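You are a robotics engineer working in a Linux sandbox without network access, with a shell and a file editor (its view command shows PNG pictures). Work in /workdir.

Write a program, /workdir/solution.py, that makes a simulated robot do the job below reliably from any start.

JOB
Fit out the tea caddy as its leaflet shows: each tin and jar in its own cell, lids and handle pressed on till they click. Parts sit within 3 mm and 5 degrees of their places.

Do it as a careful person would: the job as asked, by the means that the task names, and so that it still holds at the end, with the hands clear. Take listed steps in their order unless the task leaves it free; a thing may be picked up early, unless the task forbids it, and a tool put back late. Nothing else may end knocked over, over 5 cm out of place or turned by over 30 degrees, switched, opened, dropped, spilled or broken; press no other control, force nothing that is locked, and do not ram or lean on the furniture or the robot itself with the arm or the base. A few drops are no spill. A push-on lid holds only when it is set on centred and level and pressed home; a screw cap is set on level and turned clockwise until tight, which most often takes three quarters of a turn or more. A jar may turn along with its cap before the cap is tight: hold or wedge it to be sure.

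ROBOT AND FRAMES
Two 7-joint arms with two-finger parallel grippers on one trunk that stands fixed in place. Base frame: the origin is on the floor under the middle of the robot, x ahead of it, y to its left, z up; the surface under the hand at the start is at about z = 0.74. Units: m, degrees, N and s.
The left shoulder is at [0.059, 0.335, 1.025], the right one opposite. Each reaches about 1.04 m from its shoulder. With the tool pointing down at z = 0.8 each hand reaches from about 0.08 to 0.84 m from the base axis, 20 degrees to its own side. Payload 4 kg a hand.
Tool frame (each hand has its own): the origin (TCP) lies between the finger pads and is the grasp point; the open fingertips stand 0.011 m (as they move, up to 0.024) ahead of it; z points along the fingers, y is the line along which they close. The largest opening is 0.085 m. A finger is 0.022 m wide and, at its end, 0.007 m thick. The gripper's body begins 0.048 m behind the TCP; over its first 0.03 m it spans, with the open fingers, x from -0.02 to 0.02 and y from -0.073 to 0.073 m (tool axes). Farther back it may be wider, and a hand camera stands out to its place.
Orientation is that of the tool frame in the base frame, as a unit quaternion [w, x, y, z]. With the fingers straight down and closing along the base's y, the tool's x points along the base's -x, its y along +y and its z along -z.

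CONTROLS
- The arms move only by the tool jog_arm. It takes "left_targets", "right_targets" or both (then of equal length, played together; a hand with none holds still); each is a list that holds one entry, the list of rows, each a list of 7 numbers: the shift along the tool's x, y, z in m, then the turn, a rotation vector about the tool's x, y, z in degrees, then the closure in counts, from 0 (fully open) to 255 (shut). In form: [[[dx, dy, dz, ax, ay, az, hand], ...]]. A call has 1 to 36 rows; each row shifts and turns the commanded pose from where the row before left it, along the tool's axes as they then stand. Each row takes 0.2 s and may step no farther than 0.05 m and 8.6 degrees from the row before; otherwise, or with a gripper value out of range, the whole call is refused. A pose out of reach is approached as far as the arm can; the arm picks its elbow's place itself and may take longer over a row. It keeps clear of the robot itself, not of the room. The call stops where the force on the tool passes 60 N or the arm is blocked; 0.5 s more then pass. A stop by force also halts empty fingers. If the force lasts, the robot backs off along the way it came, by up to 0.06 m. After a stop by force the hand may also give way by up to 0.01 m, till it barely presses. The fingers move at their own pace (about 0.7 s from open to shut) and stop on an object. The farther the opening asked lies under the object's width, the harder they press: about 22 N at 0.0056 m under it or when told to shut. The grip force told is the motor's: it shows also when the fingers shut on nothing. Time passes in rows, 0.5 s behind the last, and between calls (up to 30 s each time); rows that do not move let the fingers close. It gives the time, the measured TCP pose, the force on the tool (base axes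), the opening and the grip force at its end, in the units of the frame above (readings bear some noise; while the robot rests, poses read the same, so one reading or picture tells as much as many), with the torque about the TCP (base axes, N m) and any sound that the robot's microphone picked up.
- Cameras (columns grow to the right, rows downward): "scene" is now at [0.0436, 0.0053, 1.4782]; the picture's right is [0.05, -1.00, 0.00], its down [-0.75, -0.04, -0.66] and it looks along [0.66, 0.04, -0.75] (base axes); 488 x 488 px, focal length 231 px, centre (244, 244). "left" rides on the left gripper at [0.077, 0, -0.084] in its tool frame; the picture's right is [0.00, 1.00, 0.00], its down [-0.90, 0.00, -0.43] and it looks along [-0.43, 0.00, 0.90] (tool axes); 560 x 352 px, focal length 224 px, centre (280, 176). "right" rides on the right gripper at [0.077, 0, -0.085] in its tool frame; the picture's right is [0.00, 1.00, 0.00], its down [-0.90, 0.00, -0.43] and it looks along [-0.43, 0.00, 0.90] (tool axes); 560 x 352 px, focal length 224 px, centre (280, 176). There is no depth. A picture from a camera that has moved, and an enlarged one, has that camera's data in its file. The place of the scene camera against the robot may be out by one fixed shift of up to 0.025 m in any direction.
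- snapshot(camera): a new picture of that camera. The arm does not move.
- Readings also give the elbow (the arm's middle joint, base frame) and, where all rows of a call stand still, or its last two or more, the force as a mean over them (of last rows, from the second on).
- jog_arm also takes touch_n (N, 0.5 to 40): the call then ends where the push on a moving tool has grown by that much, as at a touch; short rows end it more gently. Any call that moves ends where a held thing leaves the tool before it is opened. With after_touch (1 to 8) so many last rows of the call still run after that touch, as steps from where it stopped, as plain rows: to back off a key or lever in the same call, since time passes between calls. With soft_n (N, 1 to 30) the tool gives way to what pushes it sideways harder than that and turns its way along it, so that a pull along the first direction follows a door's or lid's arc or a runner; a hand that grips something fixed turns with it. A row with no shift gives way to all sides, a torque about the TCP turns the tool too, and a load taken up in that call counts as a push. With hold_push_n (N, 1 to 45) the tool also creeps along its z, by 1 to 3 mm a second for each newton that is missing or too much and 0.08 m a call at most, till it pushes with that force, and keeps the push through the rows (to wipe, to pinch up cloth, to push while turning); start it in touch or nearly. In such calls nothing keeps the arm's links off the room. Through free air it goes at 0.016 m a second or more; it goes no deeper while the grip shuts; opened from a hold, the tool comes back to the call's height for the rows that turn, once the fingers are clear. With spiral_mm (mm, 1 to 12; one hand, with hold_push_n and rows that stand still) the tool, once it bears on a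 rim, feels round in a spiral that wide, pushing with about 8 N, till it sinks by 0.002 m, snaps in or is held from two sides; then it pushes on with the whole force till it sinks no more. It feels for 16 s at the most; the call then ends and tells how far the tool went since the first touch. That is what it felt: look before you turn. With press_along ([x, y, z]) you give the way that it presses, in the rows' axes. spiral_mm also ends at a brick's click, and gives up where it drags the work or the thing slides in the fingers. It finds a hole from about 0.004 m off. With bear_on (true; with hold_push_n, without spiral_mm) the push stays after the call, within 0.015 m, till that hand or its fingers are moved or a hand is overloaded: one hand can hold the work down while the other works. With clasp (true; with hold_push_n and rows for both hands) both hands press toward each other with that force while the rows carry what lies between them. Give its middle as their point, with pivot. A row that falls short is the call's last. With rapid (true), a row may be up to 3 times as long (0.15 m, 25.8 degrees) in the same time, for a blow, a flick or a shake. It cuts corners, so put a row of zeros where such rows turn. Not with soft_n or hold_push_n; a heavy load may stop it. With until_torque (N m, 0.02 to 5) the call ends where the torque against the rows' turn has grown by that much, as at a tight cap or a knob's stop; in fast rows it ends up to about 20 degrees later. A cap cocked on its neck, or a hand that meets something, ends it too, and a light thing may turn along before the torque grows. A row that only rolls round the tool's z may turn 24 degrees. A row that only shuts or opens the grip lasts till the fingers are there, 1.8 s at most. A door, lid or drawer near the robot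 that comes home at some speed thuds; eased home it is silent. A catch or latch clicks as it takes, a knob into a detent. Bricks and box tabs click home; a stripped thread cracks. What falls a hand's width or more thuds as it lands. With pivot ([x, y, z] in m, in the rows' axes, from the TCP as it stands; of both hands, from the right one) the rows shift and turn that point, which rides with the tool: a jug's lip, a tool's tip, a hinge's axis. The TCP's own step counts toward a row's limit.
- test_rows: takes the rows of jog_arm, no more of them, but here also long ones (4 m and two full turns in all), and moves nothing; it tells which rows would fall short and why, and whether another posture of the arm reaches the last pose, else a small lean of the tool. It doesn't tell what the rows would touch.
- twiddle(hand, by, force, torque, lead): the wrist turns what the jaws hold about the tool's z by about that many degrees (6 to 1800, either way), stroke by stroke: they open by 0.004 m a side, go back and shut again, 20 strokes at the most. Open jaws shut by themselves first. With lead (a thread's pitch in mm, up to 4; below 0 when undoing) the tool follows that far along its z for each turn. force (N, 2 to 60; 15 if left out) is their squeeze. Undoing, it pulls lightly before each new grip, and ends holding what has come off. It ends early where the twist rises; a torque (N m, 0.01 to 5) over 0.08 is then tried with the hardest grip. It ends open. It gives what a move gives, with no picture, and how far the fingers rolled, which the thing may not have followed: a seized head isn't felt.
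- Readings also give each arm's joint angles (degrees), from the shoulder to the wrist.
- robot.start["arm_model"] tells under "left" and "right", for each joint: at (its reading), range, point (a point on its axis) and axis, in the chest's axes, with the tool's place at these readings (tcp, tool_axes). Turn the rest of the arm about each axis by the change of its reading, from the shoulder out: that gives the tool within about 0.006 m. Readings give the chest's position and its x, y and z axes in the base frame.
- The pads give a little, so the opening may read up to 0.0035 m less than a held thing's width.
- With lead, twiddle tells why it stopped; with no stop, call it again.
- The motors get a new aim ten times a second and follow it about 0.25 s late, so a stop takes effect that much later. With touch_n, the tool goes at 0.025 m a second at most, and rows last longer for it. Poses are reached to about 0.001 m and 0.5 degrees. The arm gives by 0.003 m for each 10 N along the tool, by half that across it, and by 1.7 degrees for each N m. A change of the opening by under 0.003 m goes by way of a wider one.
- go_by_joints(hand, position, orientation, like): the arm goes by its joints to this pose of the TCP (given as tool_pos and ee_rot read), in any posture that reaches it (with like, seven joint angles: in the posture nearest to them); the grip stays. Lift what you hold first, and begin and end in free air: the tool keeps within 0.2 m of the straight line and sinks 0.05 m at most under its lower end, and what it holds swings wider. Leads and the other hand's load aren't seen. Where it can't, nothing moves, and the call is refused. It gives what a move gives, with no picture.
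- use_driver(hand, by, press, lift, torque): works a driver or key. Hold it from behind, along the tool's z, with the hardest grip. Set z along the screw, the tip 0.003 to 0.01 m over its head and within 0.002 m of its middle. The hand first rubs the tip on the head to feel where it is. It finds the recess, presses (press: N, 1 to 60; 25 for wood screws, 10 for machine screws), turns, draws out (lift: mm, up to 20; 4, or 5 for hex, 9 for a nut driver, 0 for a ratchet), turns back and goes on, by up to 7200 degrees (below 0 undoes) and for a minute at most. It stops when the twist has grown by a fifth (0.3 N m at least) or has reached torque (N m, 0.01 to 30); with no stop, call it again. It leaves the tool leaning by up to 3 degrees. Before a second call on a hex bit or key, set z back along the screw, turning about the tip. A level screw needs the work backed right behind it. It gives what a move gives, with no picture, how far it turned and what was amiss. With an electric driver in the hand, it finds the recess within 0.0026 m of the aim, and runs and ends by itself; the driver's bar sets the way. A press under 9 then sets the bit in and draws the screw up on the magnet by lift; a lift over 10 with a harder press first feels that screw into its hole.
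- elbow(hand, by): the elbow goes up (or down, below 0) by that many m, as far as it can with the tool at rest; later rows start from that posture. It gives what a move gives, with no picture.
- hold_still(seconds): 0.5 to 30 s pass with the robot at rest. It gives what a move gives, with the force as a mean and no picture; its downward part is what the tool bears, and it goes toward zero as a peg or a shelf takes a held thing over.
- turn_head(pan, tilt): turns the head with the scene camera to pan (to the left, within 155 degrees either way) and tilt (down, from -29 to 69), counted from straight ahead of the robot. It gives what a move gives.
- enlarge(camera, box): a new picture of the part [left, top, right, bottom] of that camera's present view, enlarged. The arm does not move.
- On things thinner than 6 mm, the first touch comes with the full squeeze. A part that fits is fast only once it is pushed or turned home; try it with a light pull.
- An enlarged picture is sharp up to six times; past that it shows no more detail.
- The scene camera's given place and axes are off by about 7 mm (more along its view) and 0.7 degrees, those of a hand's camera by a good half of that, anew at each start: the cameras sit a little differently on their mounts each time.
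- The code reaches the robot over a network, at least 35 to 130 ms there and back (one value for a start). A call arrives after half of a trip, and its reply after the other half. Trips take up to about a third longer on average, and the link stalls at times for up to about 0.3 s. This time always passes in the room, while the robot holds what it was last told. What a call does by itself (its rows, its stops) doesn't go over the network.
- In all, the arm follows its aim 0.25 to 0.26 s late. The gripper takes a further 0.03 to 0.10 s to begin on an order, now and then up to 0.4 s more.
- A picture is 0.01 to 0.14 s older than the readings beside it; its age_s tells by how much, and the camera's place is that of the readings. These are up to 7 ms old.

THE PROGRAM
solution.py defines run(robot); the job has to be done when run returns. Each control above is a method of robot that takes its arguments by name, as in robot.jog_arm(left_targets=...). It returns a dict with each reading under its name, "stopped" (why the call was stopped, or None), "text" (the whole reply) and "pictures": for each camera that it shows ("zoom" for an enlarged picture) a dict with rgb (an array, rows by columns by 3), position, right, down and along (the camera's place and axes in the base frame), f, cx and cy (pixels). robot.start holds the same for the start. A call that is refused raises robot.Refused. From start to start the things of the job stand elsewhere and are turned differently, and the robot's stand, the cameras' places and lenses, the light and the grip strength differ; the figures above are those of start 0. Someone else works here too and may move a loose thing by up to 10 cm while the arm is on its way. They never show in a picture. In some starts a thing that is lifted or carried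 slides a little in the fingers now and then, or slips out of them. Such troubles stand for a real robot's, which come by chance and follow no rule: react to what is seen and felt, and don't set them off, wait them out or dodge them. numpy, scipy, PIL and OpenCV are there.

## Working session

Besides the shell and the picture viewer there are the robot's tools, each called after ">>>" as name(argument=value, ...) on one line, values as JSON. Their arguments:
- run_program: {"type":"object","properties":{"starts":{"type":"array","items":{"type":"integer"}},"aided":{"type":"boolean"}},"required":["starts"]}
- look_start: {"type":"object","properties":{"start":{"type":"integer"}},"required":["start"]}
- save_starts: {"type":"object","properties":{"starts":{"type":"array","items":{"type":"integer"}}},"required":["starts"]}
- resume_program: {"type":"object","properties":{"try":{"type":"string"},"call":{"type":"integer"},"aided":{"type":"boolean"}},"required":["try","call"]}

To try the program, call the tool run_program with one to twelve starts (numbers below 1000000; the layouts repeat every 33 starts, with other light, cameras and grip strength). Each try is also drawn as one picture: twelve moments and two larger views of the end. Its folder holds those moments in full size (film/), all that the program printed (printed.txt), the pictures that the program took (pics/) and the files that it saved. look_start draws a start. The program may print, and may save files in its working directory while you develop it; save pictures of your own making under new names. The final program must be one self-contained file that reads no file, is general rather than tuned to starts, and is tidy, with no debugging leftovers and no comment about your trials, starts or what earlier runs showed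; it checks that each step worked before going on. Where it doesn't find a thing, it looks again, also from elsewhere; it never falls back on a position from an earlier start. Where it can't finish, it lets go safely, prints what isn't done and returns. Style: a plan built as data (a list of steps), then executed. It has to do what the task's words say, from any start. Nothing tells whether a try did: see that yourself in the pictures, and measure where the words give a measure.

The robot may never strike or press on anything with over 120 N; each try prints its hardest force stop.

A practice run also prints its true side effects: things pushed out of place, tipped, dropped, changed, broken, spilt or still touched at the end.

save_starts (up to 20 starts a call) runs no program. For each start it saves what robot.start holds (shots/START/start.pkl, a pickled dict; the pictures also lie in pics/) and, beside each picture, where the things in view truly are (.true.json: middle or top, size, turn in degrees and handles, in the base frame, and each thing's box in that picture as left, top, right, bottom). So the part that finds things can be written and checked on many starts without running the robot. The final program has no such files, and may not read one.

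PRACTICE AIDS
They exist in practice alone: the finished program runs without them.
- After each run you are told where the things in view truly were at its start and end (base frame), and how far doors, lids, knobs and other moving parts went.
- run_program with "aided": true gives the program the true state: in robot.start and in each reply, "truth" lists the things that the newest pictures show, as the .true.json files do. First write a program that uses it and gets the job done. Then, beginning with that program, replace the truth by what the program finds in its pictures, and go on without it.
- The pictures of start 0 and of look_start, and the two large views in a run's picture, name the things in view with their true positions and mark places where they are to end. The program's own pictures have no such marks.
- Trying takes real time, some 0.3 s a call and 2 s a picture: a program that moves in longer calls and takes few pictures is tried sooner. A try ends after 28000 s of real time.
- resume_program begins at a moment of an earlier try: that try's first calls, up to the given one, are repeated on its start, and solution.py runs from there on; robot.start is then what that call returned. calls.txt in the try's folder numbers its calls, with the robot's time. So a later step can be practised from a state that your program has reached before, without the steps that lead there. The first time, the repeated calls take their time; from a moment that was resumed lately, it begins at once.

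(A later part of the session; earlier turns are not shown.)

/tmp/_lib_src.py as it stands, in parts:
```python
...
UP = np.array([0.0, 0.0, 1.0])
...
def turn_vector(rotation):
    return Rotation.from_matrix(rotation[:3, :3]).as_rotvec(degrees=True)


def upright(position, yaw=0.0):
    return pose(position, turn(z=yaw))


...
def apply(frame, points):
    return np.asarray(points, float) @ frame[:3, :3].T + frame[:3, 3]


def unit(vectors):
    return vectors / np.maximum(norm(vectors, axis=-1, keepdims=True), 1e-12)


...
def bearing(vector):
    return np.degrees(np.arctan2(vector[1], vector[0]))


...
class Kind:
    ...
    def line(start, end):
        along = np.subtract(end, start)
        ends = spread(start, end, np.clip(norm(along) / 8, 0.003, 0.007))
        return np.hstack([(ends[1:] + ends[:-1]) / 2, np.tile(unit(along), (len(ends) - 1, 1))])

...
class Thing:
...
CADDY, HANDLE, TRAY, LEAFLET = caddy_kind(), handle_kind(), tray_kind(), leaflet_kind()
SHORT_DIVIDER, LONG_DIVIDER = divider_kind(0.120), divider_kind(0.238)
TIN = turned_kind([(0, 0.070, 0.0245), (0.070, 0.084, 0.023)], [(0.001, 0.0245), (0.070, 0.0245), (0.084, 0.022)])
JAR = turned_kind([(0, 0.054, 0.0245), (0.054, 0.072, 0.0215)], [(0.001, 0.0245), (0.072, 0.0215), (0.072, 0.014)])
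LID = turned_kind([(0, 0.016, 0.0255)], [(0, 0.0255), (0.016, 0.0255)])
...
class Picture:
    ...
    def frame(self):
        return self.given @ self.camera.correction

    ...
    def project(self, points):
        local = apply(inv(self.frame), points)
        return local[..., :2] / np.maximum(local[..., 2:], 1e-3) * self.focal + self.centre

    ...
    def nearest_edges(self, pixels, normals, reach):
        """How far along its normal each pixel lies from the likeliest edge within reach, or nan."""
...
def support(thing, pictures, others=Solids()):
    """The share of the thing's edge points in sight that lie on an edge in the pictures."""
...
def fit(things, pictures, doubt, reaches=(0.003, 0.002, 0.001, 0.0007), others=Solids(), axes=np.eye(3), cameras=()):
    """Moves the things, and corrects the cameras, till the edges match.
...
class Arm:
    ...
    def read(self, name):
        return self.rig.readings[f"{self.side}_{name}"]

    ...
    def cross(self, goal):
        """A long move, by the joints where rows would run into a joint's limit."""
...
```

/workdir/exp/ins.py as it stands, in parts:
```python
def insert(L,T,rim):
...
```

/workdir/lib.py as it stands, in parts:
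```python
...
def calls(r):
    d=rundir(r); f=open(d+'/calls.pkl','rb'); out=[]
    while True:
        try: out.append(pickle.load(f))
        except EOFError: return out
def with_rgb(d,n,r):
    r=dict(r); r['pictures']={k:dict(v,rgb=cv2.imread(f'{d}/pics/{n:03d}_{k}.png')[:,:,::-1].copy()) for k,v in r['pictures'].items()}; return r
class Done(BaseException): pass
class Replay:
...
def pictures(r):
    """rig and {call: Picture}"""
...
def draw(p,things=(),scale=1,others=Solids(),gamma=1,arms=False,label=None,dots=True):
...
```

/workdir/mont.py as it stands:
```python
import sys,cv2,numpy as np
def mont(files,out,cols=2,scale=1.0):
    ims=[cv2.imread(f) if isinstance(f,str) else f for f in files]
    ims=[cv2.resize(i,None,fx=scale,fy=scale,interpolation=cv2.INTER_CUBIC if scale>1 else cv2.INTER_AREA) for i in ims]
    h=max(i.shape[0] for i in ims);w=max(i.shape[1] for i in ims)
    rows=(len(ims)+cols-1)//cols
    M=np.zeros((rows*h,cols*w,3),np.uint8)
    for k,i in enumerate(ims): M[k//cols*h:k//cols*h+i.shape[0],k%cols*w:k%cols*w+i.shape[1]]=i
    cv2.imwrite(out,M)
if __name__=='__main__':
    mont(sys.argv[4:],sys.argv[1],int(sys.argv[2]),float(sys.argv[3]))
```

View /workdir/v/a.png

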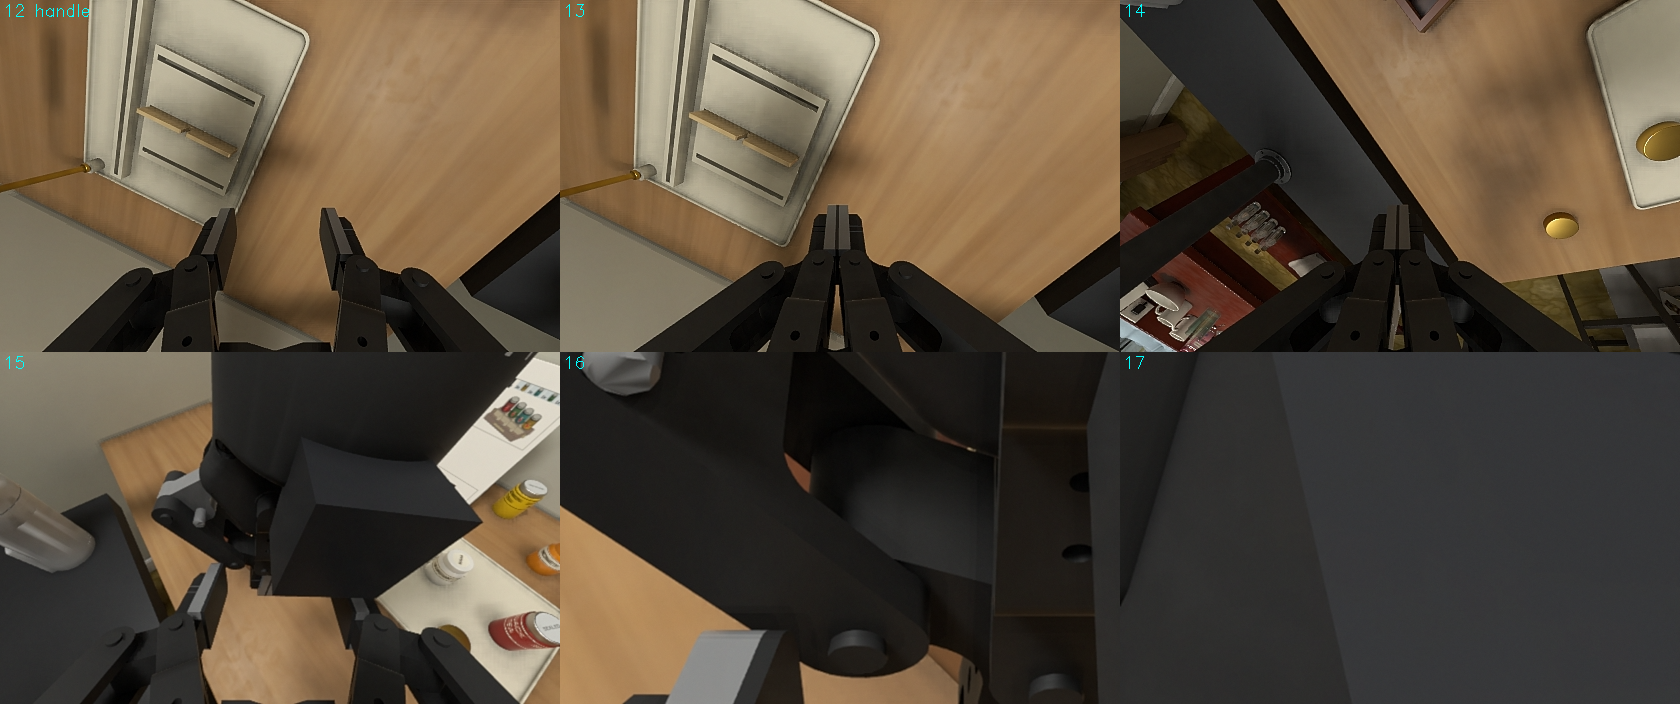

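```bash
cd /workdir && ls runs/012_start0/pics/*.png | xargs -n1 basename | tr '\n' ' '; head -12 runs/012_start0/calls.txt; python3 - <<'E'
s=open('lib.py').read()
s=s.replace('''def with_rgb(d,n,r):
    r=dict(r); r['pictures']={k:dict(v,rgb=cv2.imread(f'{d}/pics/{n:03d}_{k}.png')[:,:,::-1].copy()) for k,v in r['pictures'].items()}; return r
''','''@lru_cache(None)
def picfiles(d):
    ns=[n for n,name,kw,r in calls(d)[1:] if isinstance(r,dict) and r['pictures']]
    fs=sorted((f for f in glob.glob(d+'/pics/*.png') if not os.path.basename(f).startswith('000_')),key=lambda f:int(os.path.basename(f).split('_')[0]))
    if len(fs)!=len(ns): print('picture count mismatch',len(fs),len(ns))
    return dict(zip(ns,fs))
def with_rgb(d,n,r):
    r=dict(r); r['pictures']={k:dict(v,rgb=cv2.imread(picfiles(d)[n] if n else f'{d}/pics/000_{k}.png')[:,:,::-1].copy()) for k,v in r['pictures'].items()}; return r
''')
open('lib.py','w').write(s)
E
python3 - <<'E'
from lib import *
rig,P=pictures(12)
mont([cv2.resize(draw(p,arms=False),(560,352)) for p in P.values()],'v/a.png',6,.55)
print(list(P))
E
```

```text
000_left.png 000_right.png 000_scene.png 007_zoom.png 008_zoom.png 009_zoom.png 013_zoom.png 016_zoom.png 020_zoom.png 023_zoom.png 027_zoom.png 030_zoom.png 034_zoom.png 037_zoom.png 041_zoom.png 047_zoom.png 050_zoom.png 054_zoom.png 057_zoom.png 061_zoom.png 064_zoom.png 068_zoom.png 072_zoom.png 075_zoom.png 079_zoom.png 083_zoom.png 086_zoom.png 090_zoom.png 093_zoom.png 097_zoom.png 105_left.png 110_left.png 115_left.png 116_zoom.png 120_zoom.png 121_right.png 1 0.1 s test_rows
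2 7.5 s jog_arm
3 7.5 s test_rows
4 14.9 s jog_arm
5 15.0 s enlarge
6 15.1 s enlarge
7 15.2 s enlarge
8 15.2 s test_rows
9 21.6 s jog_arm
10 21.6 s enlarge
11 21.7 s test_rows
12 24.7 s jog_arm
[5, 6, 7, 10, 13, 16, 19, 22, 25, 28, 31, 34, 39, 42, 45, 48, 51, 54, 57, 60, 63, 66, 69, 72, 75, 78, 81, 88, 92, 96, 97, 100, 101]
```

View /workdir/v/a.png

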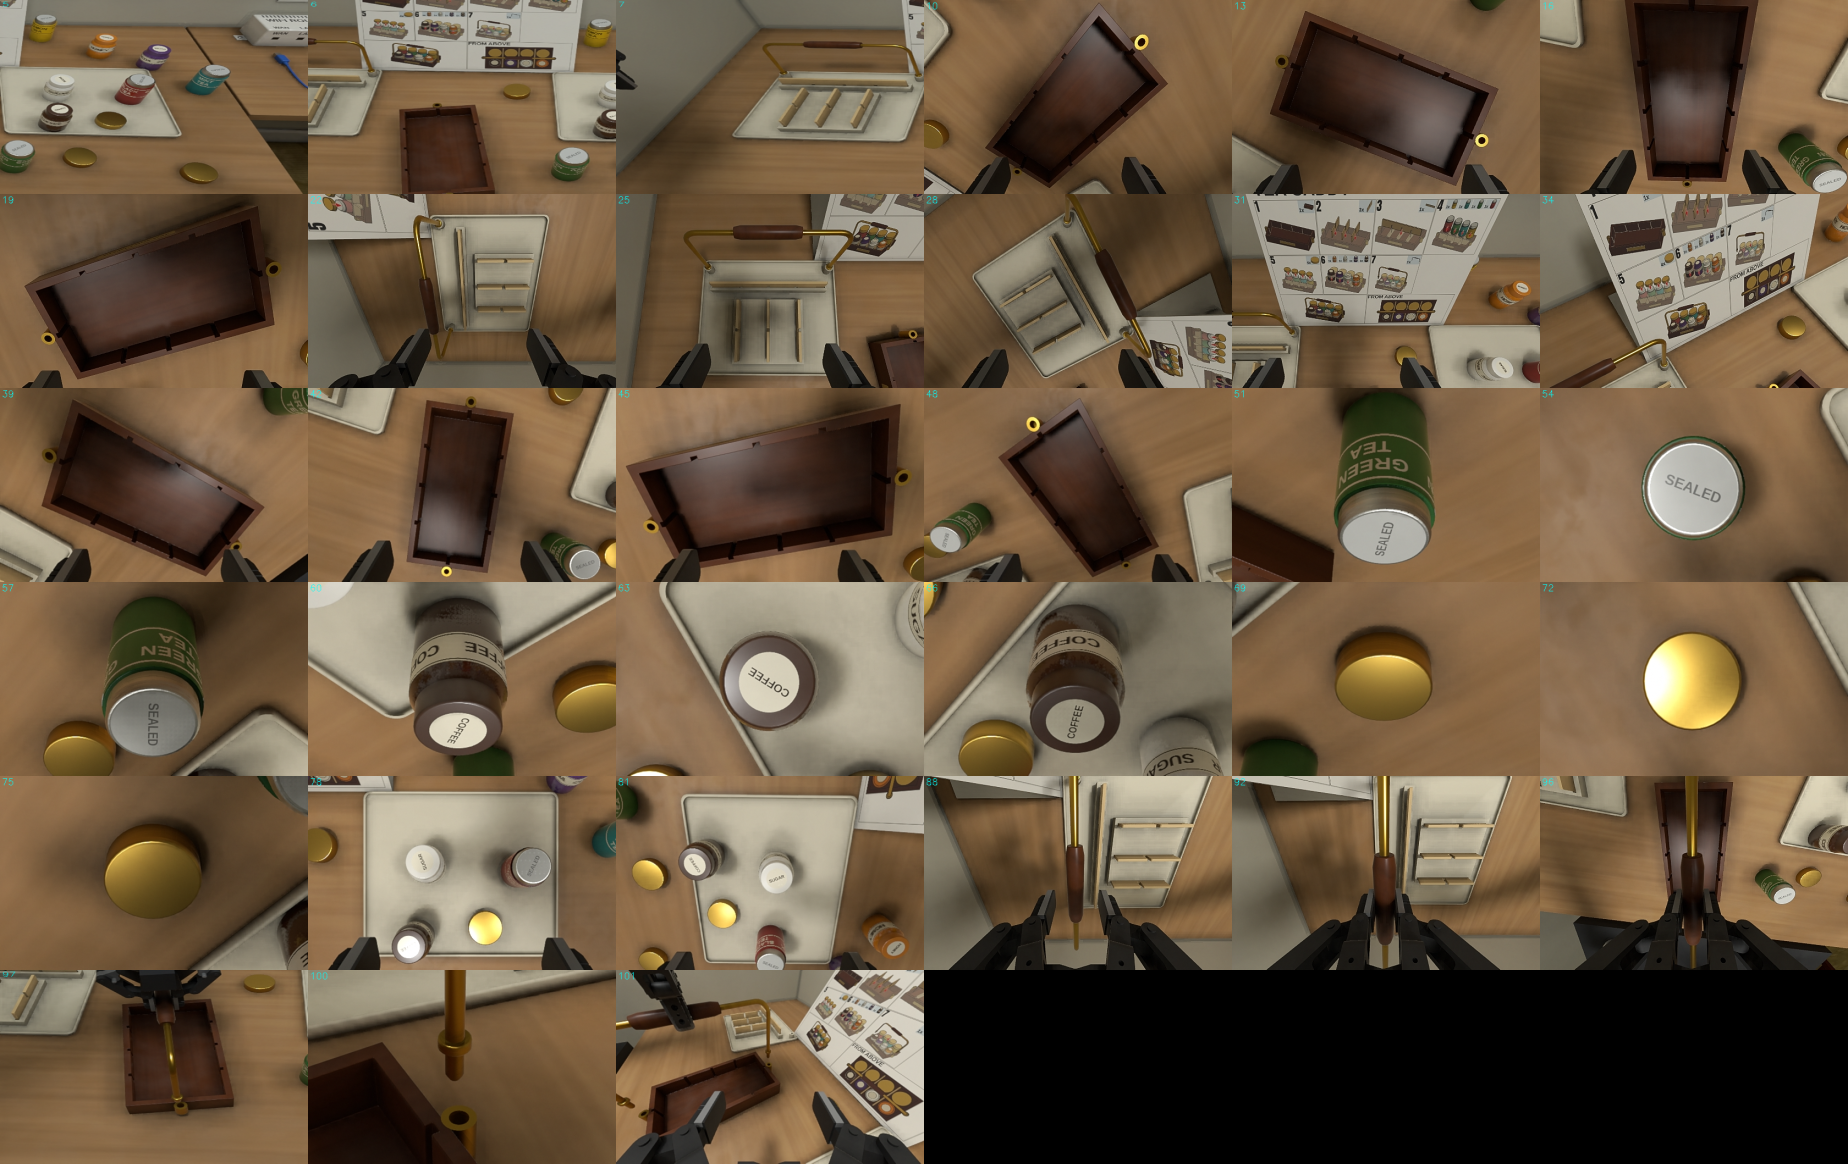

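```bash
cd /workdir && cat > /tmp/cal12.py <<'E'
import sys; sys.path.insert(0,'/workdir')
from lib import *
import time
rig,P=pictures(12)
C=Thing('caddy',CADDY,upright([.468,.1123,.74],-170.23))
FL=(0.01,0.01,1e-5,1e-3,1e-3,3)
def rep(): 
    print(C.frame[:3,3],bearing(C.frame[:,0]).round(2),[(c.correction[:3,3]*1e3).round(2).tolist()+turn_vector(c.correction).round(2).tolist() for c in (rig.left.camera,rig.right.camera,rig.head)])
Lp=[P[i] for i in (10,13,16,19)]; Rp=[P[i] for i in (39,42,45,48)]
t=time.time()
fit([C],Lp,FL,(.008,.005,.003,.002,.001,.0007),cameras=[rig.left.camera]); rep()
fit([C],Rp,FL,(.008,.005,.003,.002,.001,.0007),cameras=[rig.right.camera]); rep()
print(time.time()-t,[round(support(C,[p]),2) for p in Lp+Rp])
E
cat /tmp/cal12.py > /tmp/a.py; cat >> /tmp/a.py <<'E'
mont([draw(P[i],[C],1.5,gamma=.6,arms=True) for i in (10,16,19,42,45,101)],'v/a.png',2,1)
E
python3 /tmp/a.py
```

```text
[0.468  0.1122 0.74  ] -170.48 [[2.02, -1.31, -1.59, 0.0, -0.3, 0.15], [0.0, 0.0, 0.0, 0.0, 0.0, 0.0], [0.0, 0.0, 0.0, 0.0, 0.0, 0.0]]
[0.4662 0.1129 0.74  ] -170.52 [[2.02, -1.31, -1.59, 0.0, -0.3, 0.15], [-0.61, -1.59, -0.6, 0.25, 0.37, -0.12], [0.0, 0.0, 0.0, 0.0, 0.0, 0.0]]
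0.349092960357666 [np.float64(0.3), np.float64(0.26), np.float64(0.11), np.float64(0.27), np.float64(0.87), np.float64(0.96), np.float64(0.94), np.float64(0.97)]
```

View /workdir/v/a.png

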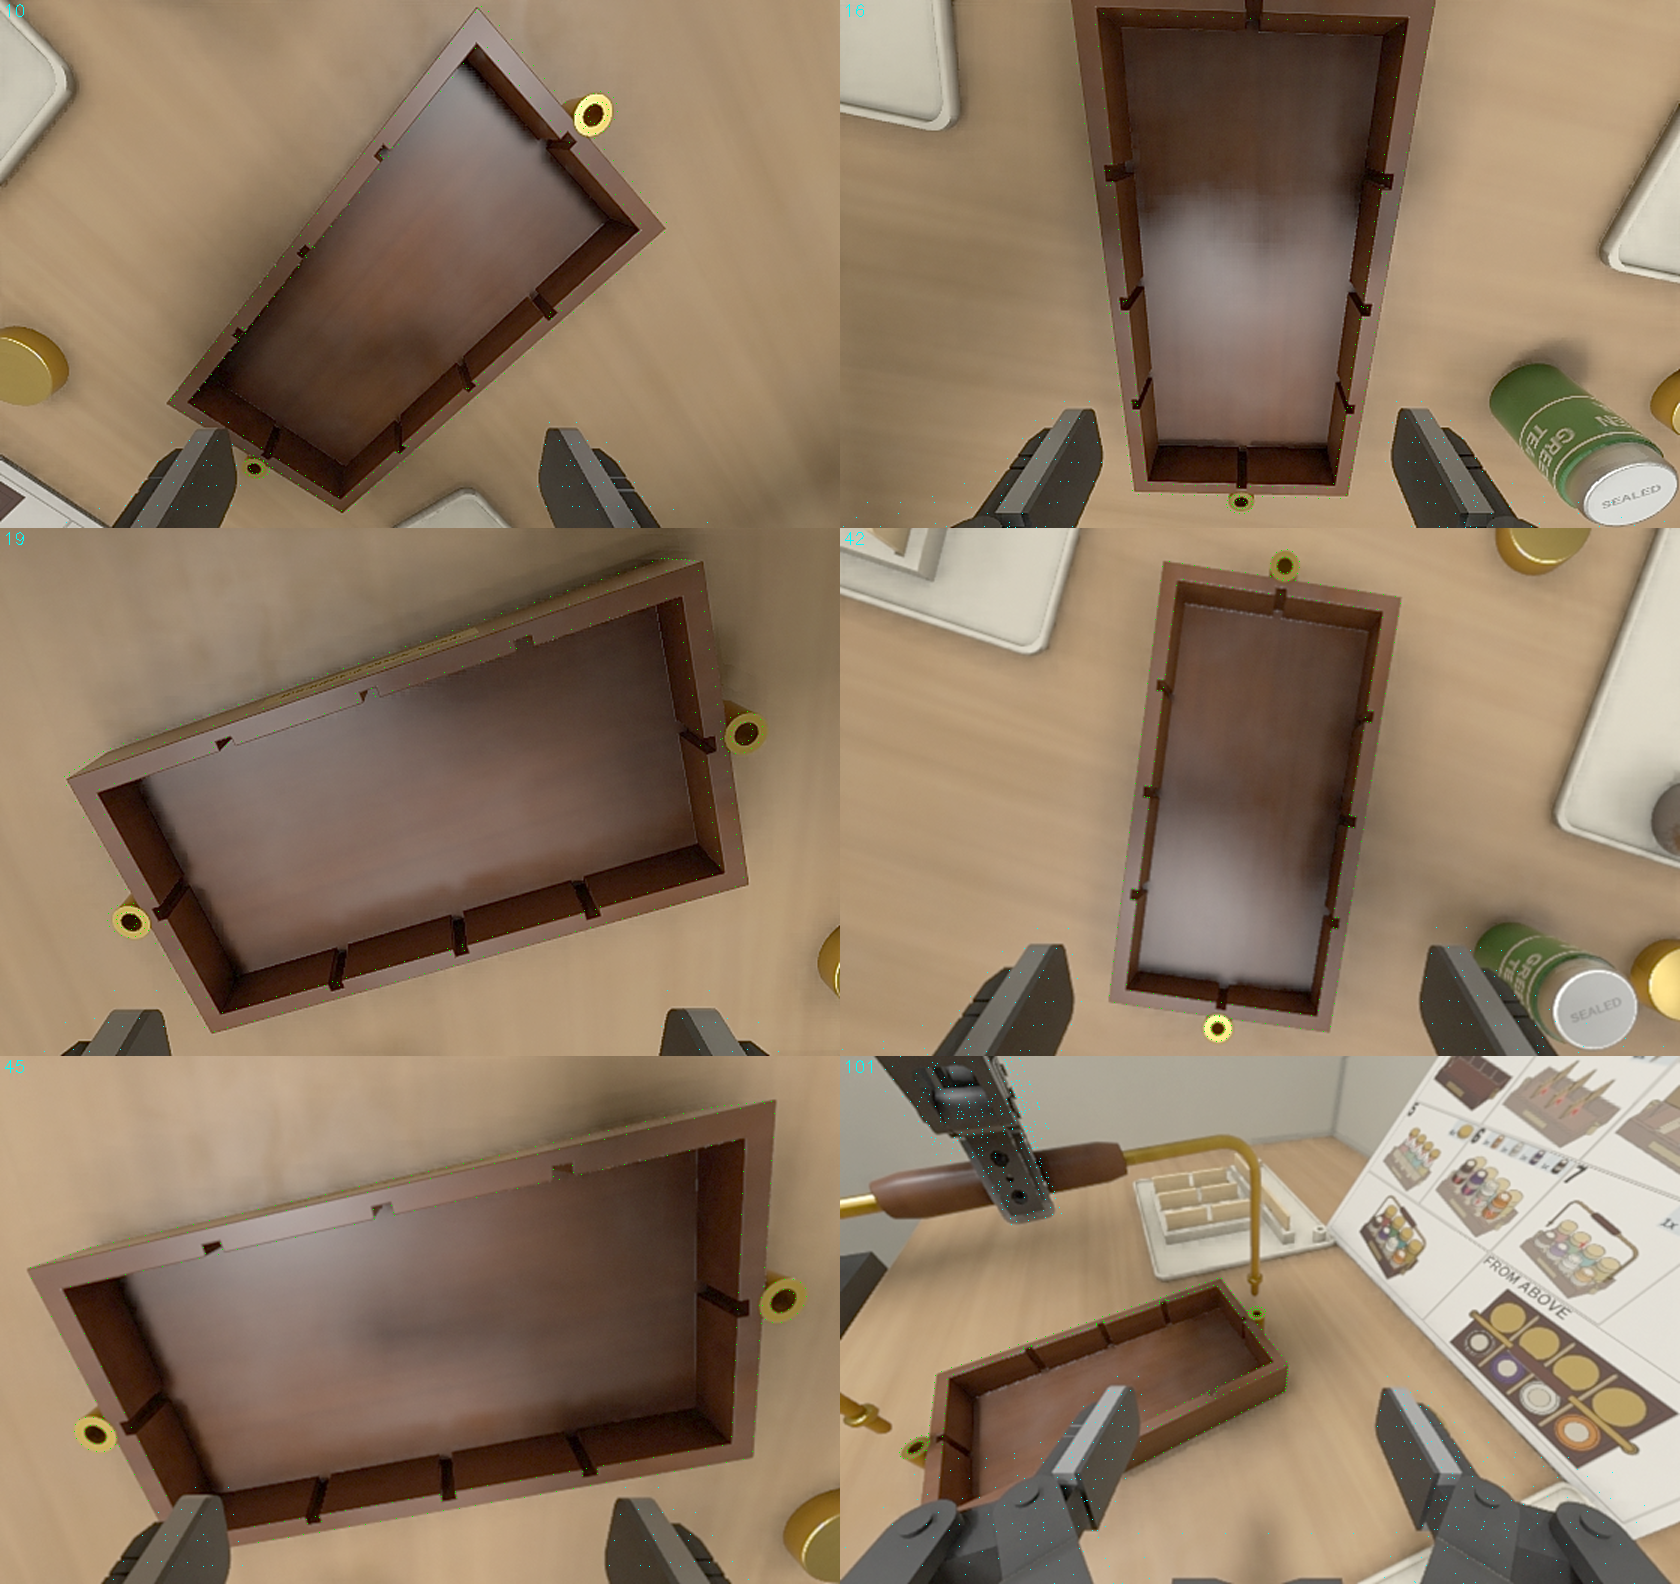

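```bash
cd /workdir && cat /tmp/cal12.py > /tmp/a.py; cat >> /tmp/a.py <<'E'
T=[Thing('tin',TIN,upright([.425,-.081,.74])),Thing('jar',JAR,upright([.546,-.156,.745])),Thing('lid',LID,upright([.446,-.188,.74]))]
for t,ids in zip(T,((51,54,57),(60,63,66),(69,72,75))):
    f0=t.frame.copy()
    for sel in [[i] for i in ids]+[ids]:
        t.frame=f0.copy(); fit([t],[P[i] for i in sel],(.005,.005,1e-5,1e-3,1e-3,1e-3)); print(t.name,sel,((t.frame-f0)[:3,3]*1e3).round(2),support(t,[P[i] for i in sel]))
# per picture caddy fit
for p in Lp+Rp:
    c=Thing('c',CADDY,C.frame.copy()); fit([c],[p],(.005,.005,.005,1e-3,1e-3,2)); print(p.n,c.frame[:3,3],bearing(c.frame[:,0]).round(2),support(c,[p]))
D=[Thing('s',SHORT_DIVIDER,upright([.605,y,.746])) for y in (.35,.41,.47)]+[Thing('l',LONG_DIVIDER,upright([.699,.41,.746],-90))]
fit(D,[P[i] for i in (22,25,28)],(.005,.005,.002,1e-3,1e-3,2))
for d in D: print(d.frame[:3,3],bearing(d.frame[:,0]).round(2),support(d,[P[i] for i in (22,25,28)]))
mont([draw(P[i],T,1.6,gamma=.7) for i in (51,57,60,66,69,75)],'v/a.png',2,1)
E
python3 /tmp/a.py
```

```text
[0.468  0.1122 0.74  ] -170.48 [[2.02, -1.31, -1.59, 0.0, -0.3, 0.15], [0.0, 0.0, 0.0, 0.0, 0.0, 0.0], [0.0, 0.0, 0.0, 0.0, 0.0, 0.0]]
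[0.4662 0.1129 0.74  ] -170.52 [[2.02, -1.31, -1.59, 0.0, -0.3, 0.15], [-0.61, -1.59, -0.6, 0.25, 0.37, -0.12], [0.0, 0.0, 0.0, 0.0, 0.0, 0.0]]
0.327714204788208 [np.float64(0.3), np.float64(0.26), np.float64(0.11), np.float64(0.27), np.float64(0.87), np.float64(0.96), np.float64(0.94), np.float64(0.97)]
tin [51] [-1.37  0.14  0.  ] 0.671875
tin [54] [-0.68 -0.2  -0.  ] 0.6125
tin [57] [-0.22 -1.48  0.  ] 0.6875
tin (51, 54, 57) [-0.62 -0.36  0.  ] 0.46130952380952384
jar [60] [-1.75  0.63 -0.  ] 0.64
jar [63] [-1.42 -0.01  0.  ] 0.704225352112676
jar [66] [-1.09  0.06 -0.  ] 0.592
jar (60, 63, 66) [-1.12  0.23  0.  ] 0.5638629283489096
lid [69] [-1.39  0.63  0.  ] 0.48863636363636365
lid [72] [-0.14 -0.94  0.  ] 0.7450980392156863
lid [75] [-0.55  0.4  -0.  ] 0.5977011494252874
lid (69, 72, 75) [-0.31  0.23 -0.  ] 0.5221238938053098
10 [0.4681 0.1123 0.7396] -170.52 0.9543859649122807
13 [0.4678 0.1123 0.7402] -170.49 0.972027972027972
16 [0.4682 0.1122 0.74  ] -170.5 0.9835390946502057
19 [0.468  0.1123 0.7402] -170.47 0.9421965317919075
39 [0.4663 0.1132 0.7396] -170.48 0.8980891719745223
42 [0.4658 0.1128 0.7401] -170.52 0.9691780821917808
45 [0.4662 0.113  0.7402] -170.52 0.9452887537993921
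48 [0.4662 0.1128 0.7396] -170.54 0.9693877551020408
[0.6048 0.3494 0.7457] -0.02 0.8057851239669421
[0.6049 0.4093 0.7458] -0.16 0.782258064516129
[0.6052 0.4692 0.7455] -0.08 0.75
[0.6992 0.4107 0.7424] -89.98 0.8463541666666666
```

View /workdir/v/a.png

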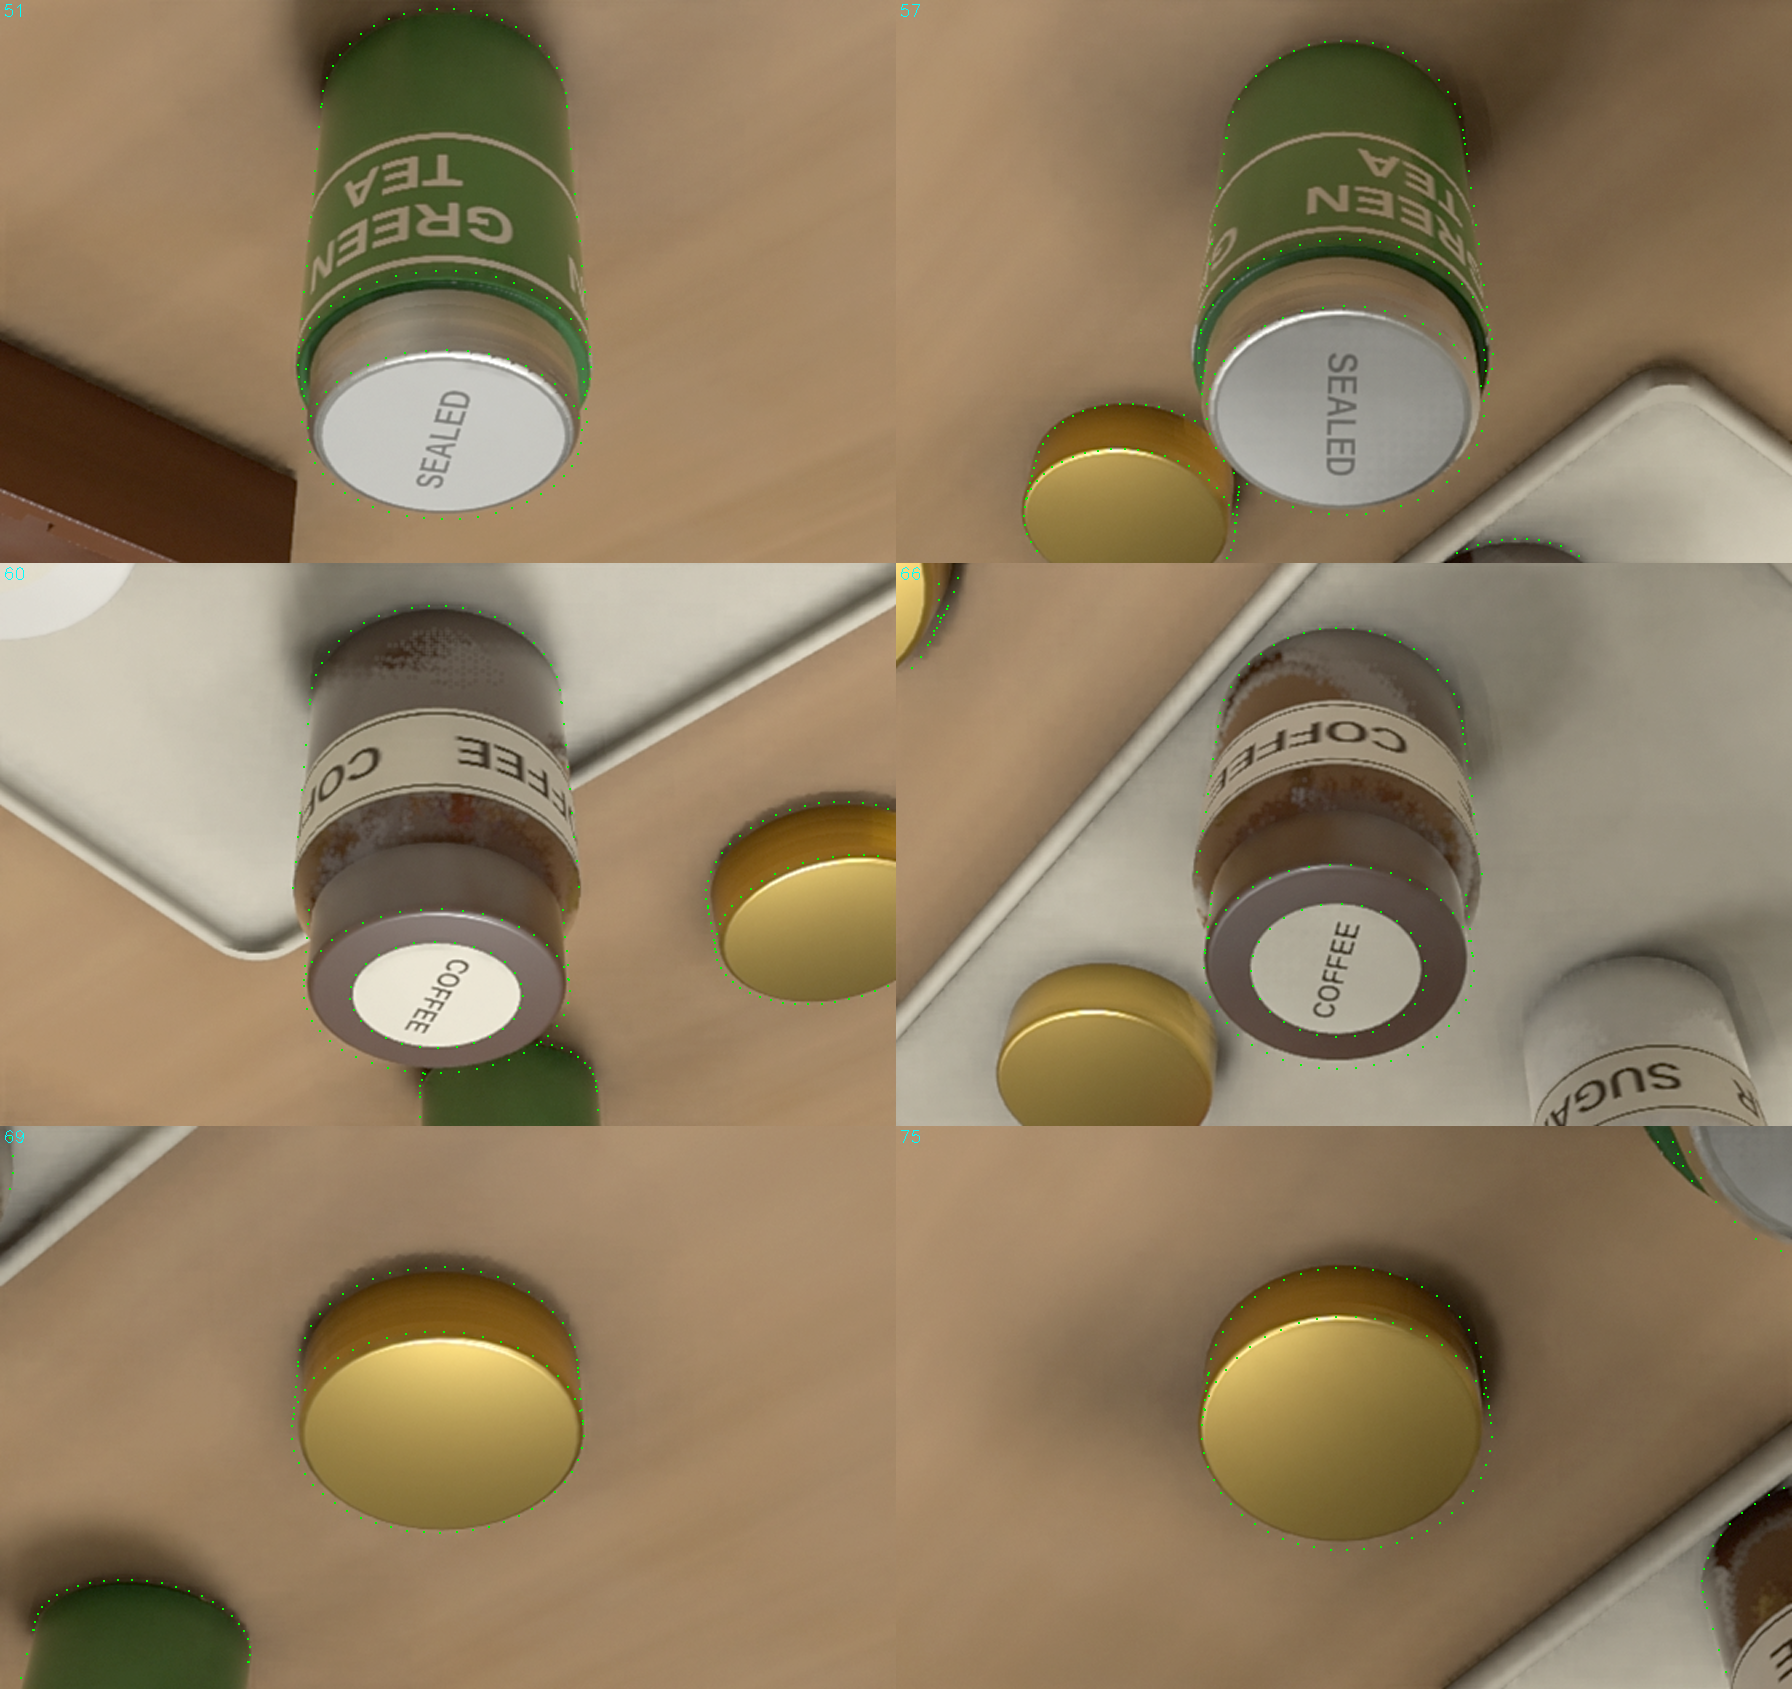

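```bash
cd /workdir && cat /tmp/cal12.py > /tmp/a.py; cat >> /tmp/a.py <<'E'
# unwrap a round thing: image of (angle, profile) to read off the profile; here: silhouette plane rectification
def rectify(p,o,ex,ey,w,h,res):
    xs=(np.arange(int(w/res))+.5)*res-w/2; ys=(np.arange(int(h/res))+.5)*res-h/2
    X=np.array(o)+xs[None,:,None]*np.array(ex)-ys[:,None,None]*np.array(ey)
    u=p.project(X).astype(np.float32)
    return np.uint8((cv2.remap(p.rgb,u[...,0],u[...,1],cv2.INTER_CUBIC)[:,:,::-1].clip(0,255)/255)**.7*255).copy()
from scipy.optimize import least_squares
def dims(name,xy,z0,ids,rings,barrels):
    # rings: (z,r,part,free) part: 'all','near','far'
    v=np.array([*xy]+[x for r in rings for x in r[:2]]+[b[2] for b in barrels])
    def pts(v,p):
        c=np.array([v[0],v[1],z0]); e=p.eye-c; d=norm(e[:2]); a0=np.arctan2(e[1],e[0]); out=[];tan=[];own=[]
        for k,r in enumerate(rings):
            z,rad=v[2+2*k:4+2*k]
            a={'all':np.linspace(0,2*np.pi,48,endpoint=False),'near':np.linspace(-1.1,1.1,24),'far':np.linspace(2.,4.28,24)}[r[2]]+a0
            if r[2]=='near' and d<.06: continue
            s=np.stack([np.cos(a),np.sin(a),0*a],1); out.append(c+s*rad+UP*z); tan.append(np.cross(UP,s)); own+= [k]*len(a)
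        for k,b in enumerate(barrels):
            if d<.06: continue
            rad=v[2+2*len(rings)+k]
            for sg in(-1,1):
                a=a0+sg*np.arccos(rad/d); zs=np.linspace(b[0],b[1],8); out.append(c+np.array([np.cos(a),np.sin(a),0])*rad+zs[:,None]*UP); tan.append(np.tile(UP,(8,1))); own+=[len(rings)+k]*8
        return np.vstack(out),np.vstack(tan),np.array(own)
    v0=v.copy()
    for reach in (6,4,3,2):
        obs=[]
        for i in ids:
            p=P[i]; X,T,own=pts(v,p); u=p.project(X); n=unit(p.project(X+1e-4*T)-u)[:,::-1]*[1,-1]; o=p.nearest_edges(u,n,reach); obs.append((p,u+o[:,None]*n,n,np.isfinite(o),own))
        def res(v): return np.concatenate([((p.project(pts(v,p)[0])-m)*n).sum(1)[ok] for p,m,n,ok,_ in obs]+[(v-v0)*500])
        s=least_squares(res,v,loss='cauchy',f_scale=.5,x_scale=1e-3); v=s.x
    own=np.concatenate([o[ok] for _,_,_,ok,o in obs]); r=s.fun[:len(own)]
    print(name,'xy',v[:2])
    for k,g in enumerate(rings): print('  ring',g,(v[2+2*k:4+2*k]*1e3).round(2),np.median(abs(r[own==k])).round(2),(own==k).sum())
    for k,g in enumerate(barrels): print('  barrel',g,(v[2+2*len(rings)+k]*1e3).round(2),np.median(abs(r[own==k+len(rings)])).round(2))
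dims('tin',(.4243,-.0813),.74,(51,54,57),[(.0835,.0212,'far'),(.0835,.0212,'near'),(.0705,.0228,'near'),(.001,.024,'near')],[(.005,.065,.0245),(.073,.081,.0226)])
dims('jar',(.545,-.156),.745,(60,63,66),[(.0715,.0208,'far'),(.0715,.0208,'near'),(.072,.0135,'all'),(.001,.024,'near'),(.020,.0245,'near'),(.041,.0245,'near'),(.057,.0215,'near')],[(.005,.05,.0245),(.060,.070,.0213)])
dims('lid',(.4455,-.188),.74,(69,72,75),[(.0155,.0247,'far'),(.0155,.0247,'near'),(.0,.025,'near')],[(.003,.013,.025)])
ims=[]
H=Thing('h',HANDLE,upright([.74,.41,.746],-90))
ims.append(rectify(P[25],[.74,.41,.82],[0,-1,0],UP,.3,.16,.0004))
ims.append(rectify(P[25],[.699,.41,.77],[0,-1,0],UP,.3,.08,.0004))
ims.append(rectify(P[22],[.605,.35,.77],[1,0,0],UP,.3,.08,.0004))
ims.append(rectify(P[19],apply(C.frame,[0,-.06525,.02]),C.frame[:3,0],UP,.3,.06,.0004))
im=np.vstack(ims)
for x in range(0,750,25): cv2.line(im,(x,0),(x,im.shape[0]),(0,200,0) if x!=375 else (0,255,255),1) if x%125==0 else None
for y in range(0,im.shape[0],25): cv2.line(im,(0,y),(20,y),(0,0,255),1)
S=apply(C.frame,[-.131,0,.07]); e=unit((P[100].eye-S)*[1,1,0])
im2=rectify(P[100],S+[.0015,-.0005,0],np.cross(UP,e),UP,.06,.095,.0001)
for y in range(0,950,50): cv2.line(im2,(0,y),(600,y),(0,160,0),1); cv2.putText(im2,f'{(.81+.0475-y*1e-4):.4f}',(2,y-2),0,.45,(0,0,255))
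for x in range(0,600,50): cv2.line(im2,(x,0),(x,950),(0,160,0),1)
cv2.imwrite('v/a.png',np.hstack([im,im2]))
print(P[100].tool['left'])
E
python3 /tmp/a.py
```

```text
[0.468  0.1122 0.74  ] -170.48 [[2.02, -1.31, -1.59, 0.0, -0.3, 0.15], [0.0, 0.0, 0.0, 0.0, 0.0, 0.0], [0.0, 0.0, 0.0, 0.0, 0.0, 0.0]]
[0.4662 0.1129 0.74  ] -170.52 [[2.02, -1.31, -1.59, 0.0, -0.3, 0.15], [-0.61, -1.59, -0.6, 0.25, 0.37, -0.12], [0.0, 0.0, 0.0, 0.0, 0.0, 0.0]]
0.31731605529785156 [np.float64(0.3), np.float64(0.26), np.float64(0.11), np.float64(0.27), np.float64(0.87), np.float64(0.96), np.float64(0.94), np.float64(0.97)]
tin xy [ 0.424  -0.0816]
  ring (0.0835, 0.0212, 'far') [82.92 20.87] 0.42 68
  ring (0.0835, 0.0212, 'near') [82.77 20.17] 0.38 46
  ring (0.0705, 0.0228, 'near') [71.28 24.05] 0.33 47
  ring (0.001, 0.024, 'near') [ 1.77 24.3 ] 0.25 48
  barrel (0.005, 0.065, 0.0245) 24.22 0.73
  barrel (0.073, 0.081, 0.0226) 22.57 0.45
jar xy [ 0.5445 -0.1558]
  ring (0.0715, 0.0208, 'far') [71.2  20.65] 0.16 72
  ring (0.0715, 0.0208, 'near') [71.42 20.46] 0.33 44
  ring (0.072, 0.0135, 'all') [71.92 13.58] 0.41 144
  ring (0.001, 0.024, 'near') [ 1.12 24.19] 0.14 48
  ring (0.02, 0.0245, 'near') [19.9  24.61] 1.0 21
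  ring (0.041, 0.0245, 'near') [41.11 24.18] 0.51 38
  ring (0.057, 0.0215, 'near') [57.67 21.14] 0.41 46
  barrel (0.005, 0.05, 0.0245) 24.32 0.98
  barrel (0.06, 0.07, 0.0213) 21.04 0.57
lid xy [ 0.4444 -0.1878]
  ring (0.0155, 0.0247, 'far') [14.55 25.5 ] 0.3 67
  ring (0.0155, 0.0247, 'near') [15.24 24.19] 0.41 46
  ring (0.0, 0.025, 'near') [-0.41 25.05] 0.24 47
  barrel (0.003, 0.013, 0.025) 25.12 0.33
[[ 0.9859  0.1675 -0.0025  0.4668]
 [ 0.1675 -0.9859  0.0058  0.1123]
 [-0.0015 -0.0061 -1.      0.9459]
 [ 0.      0.      0.      1.    ]]
```

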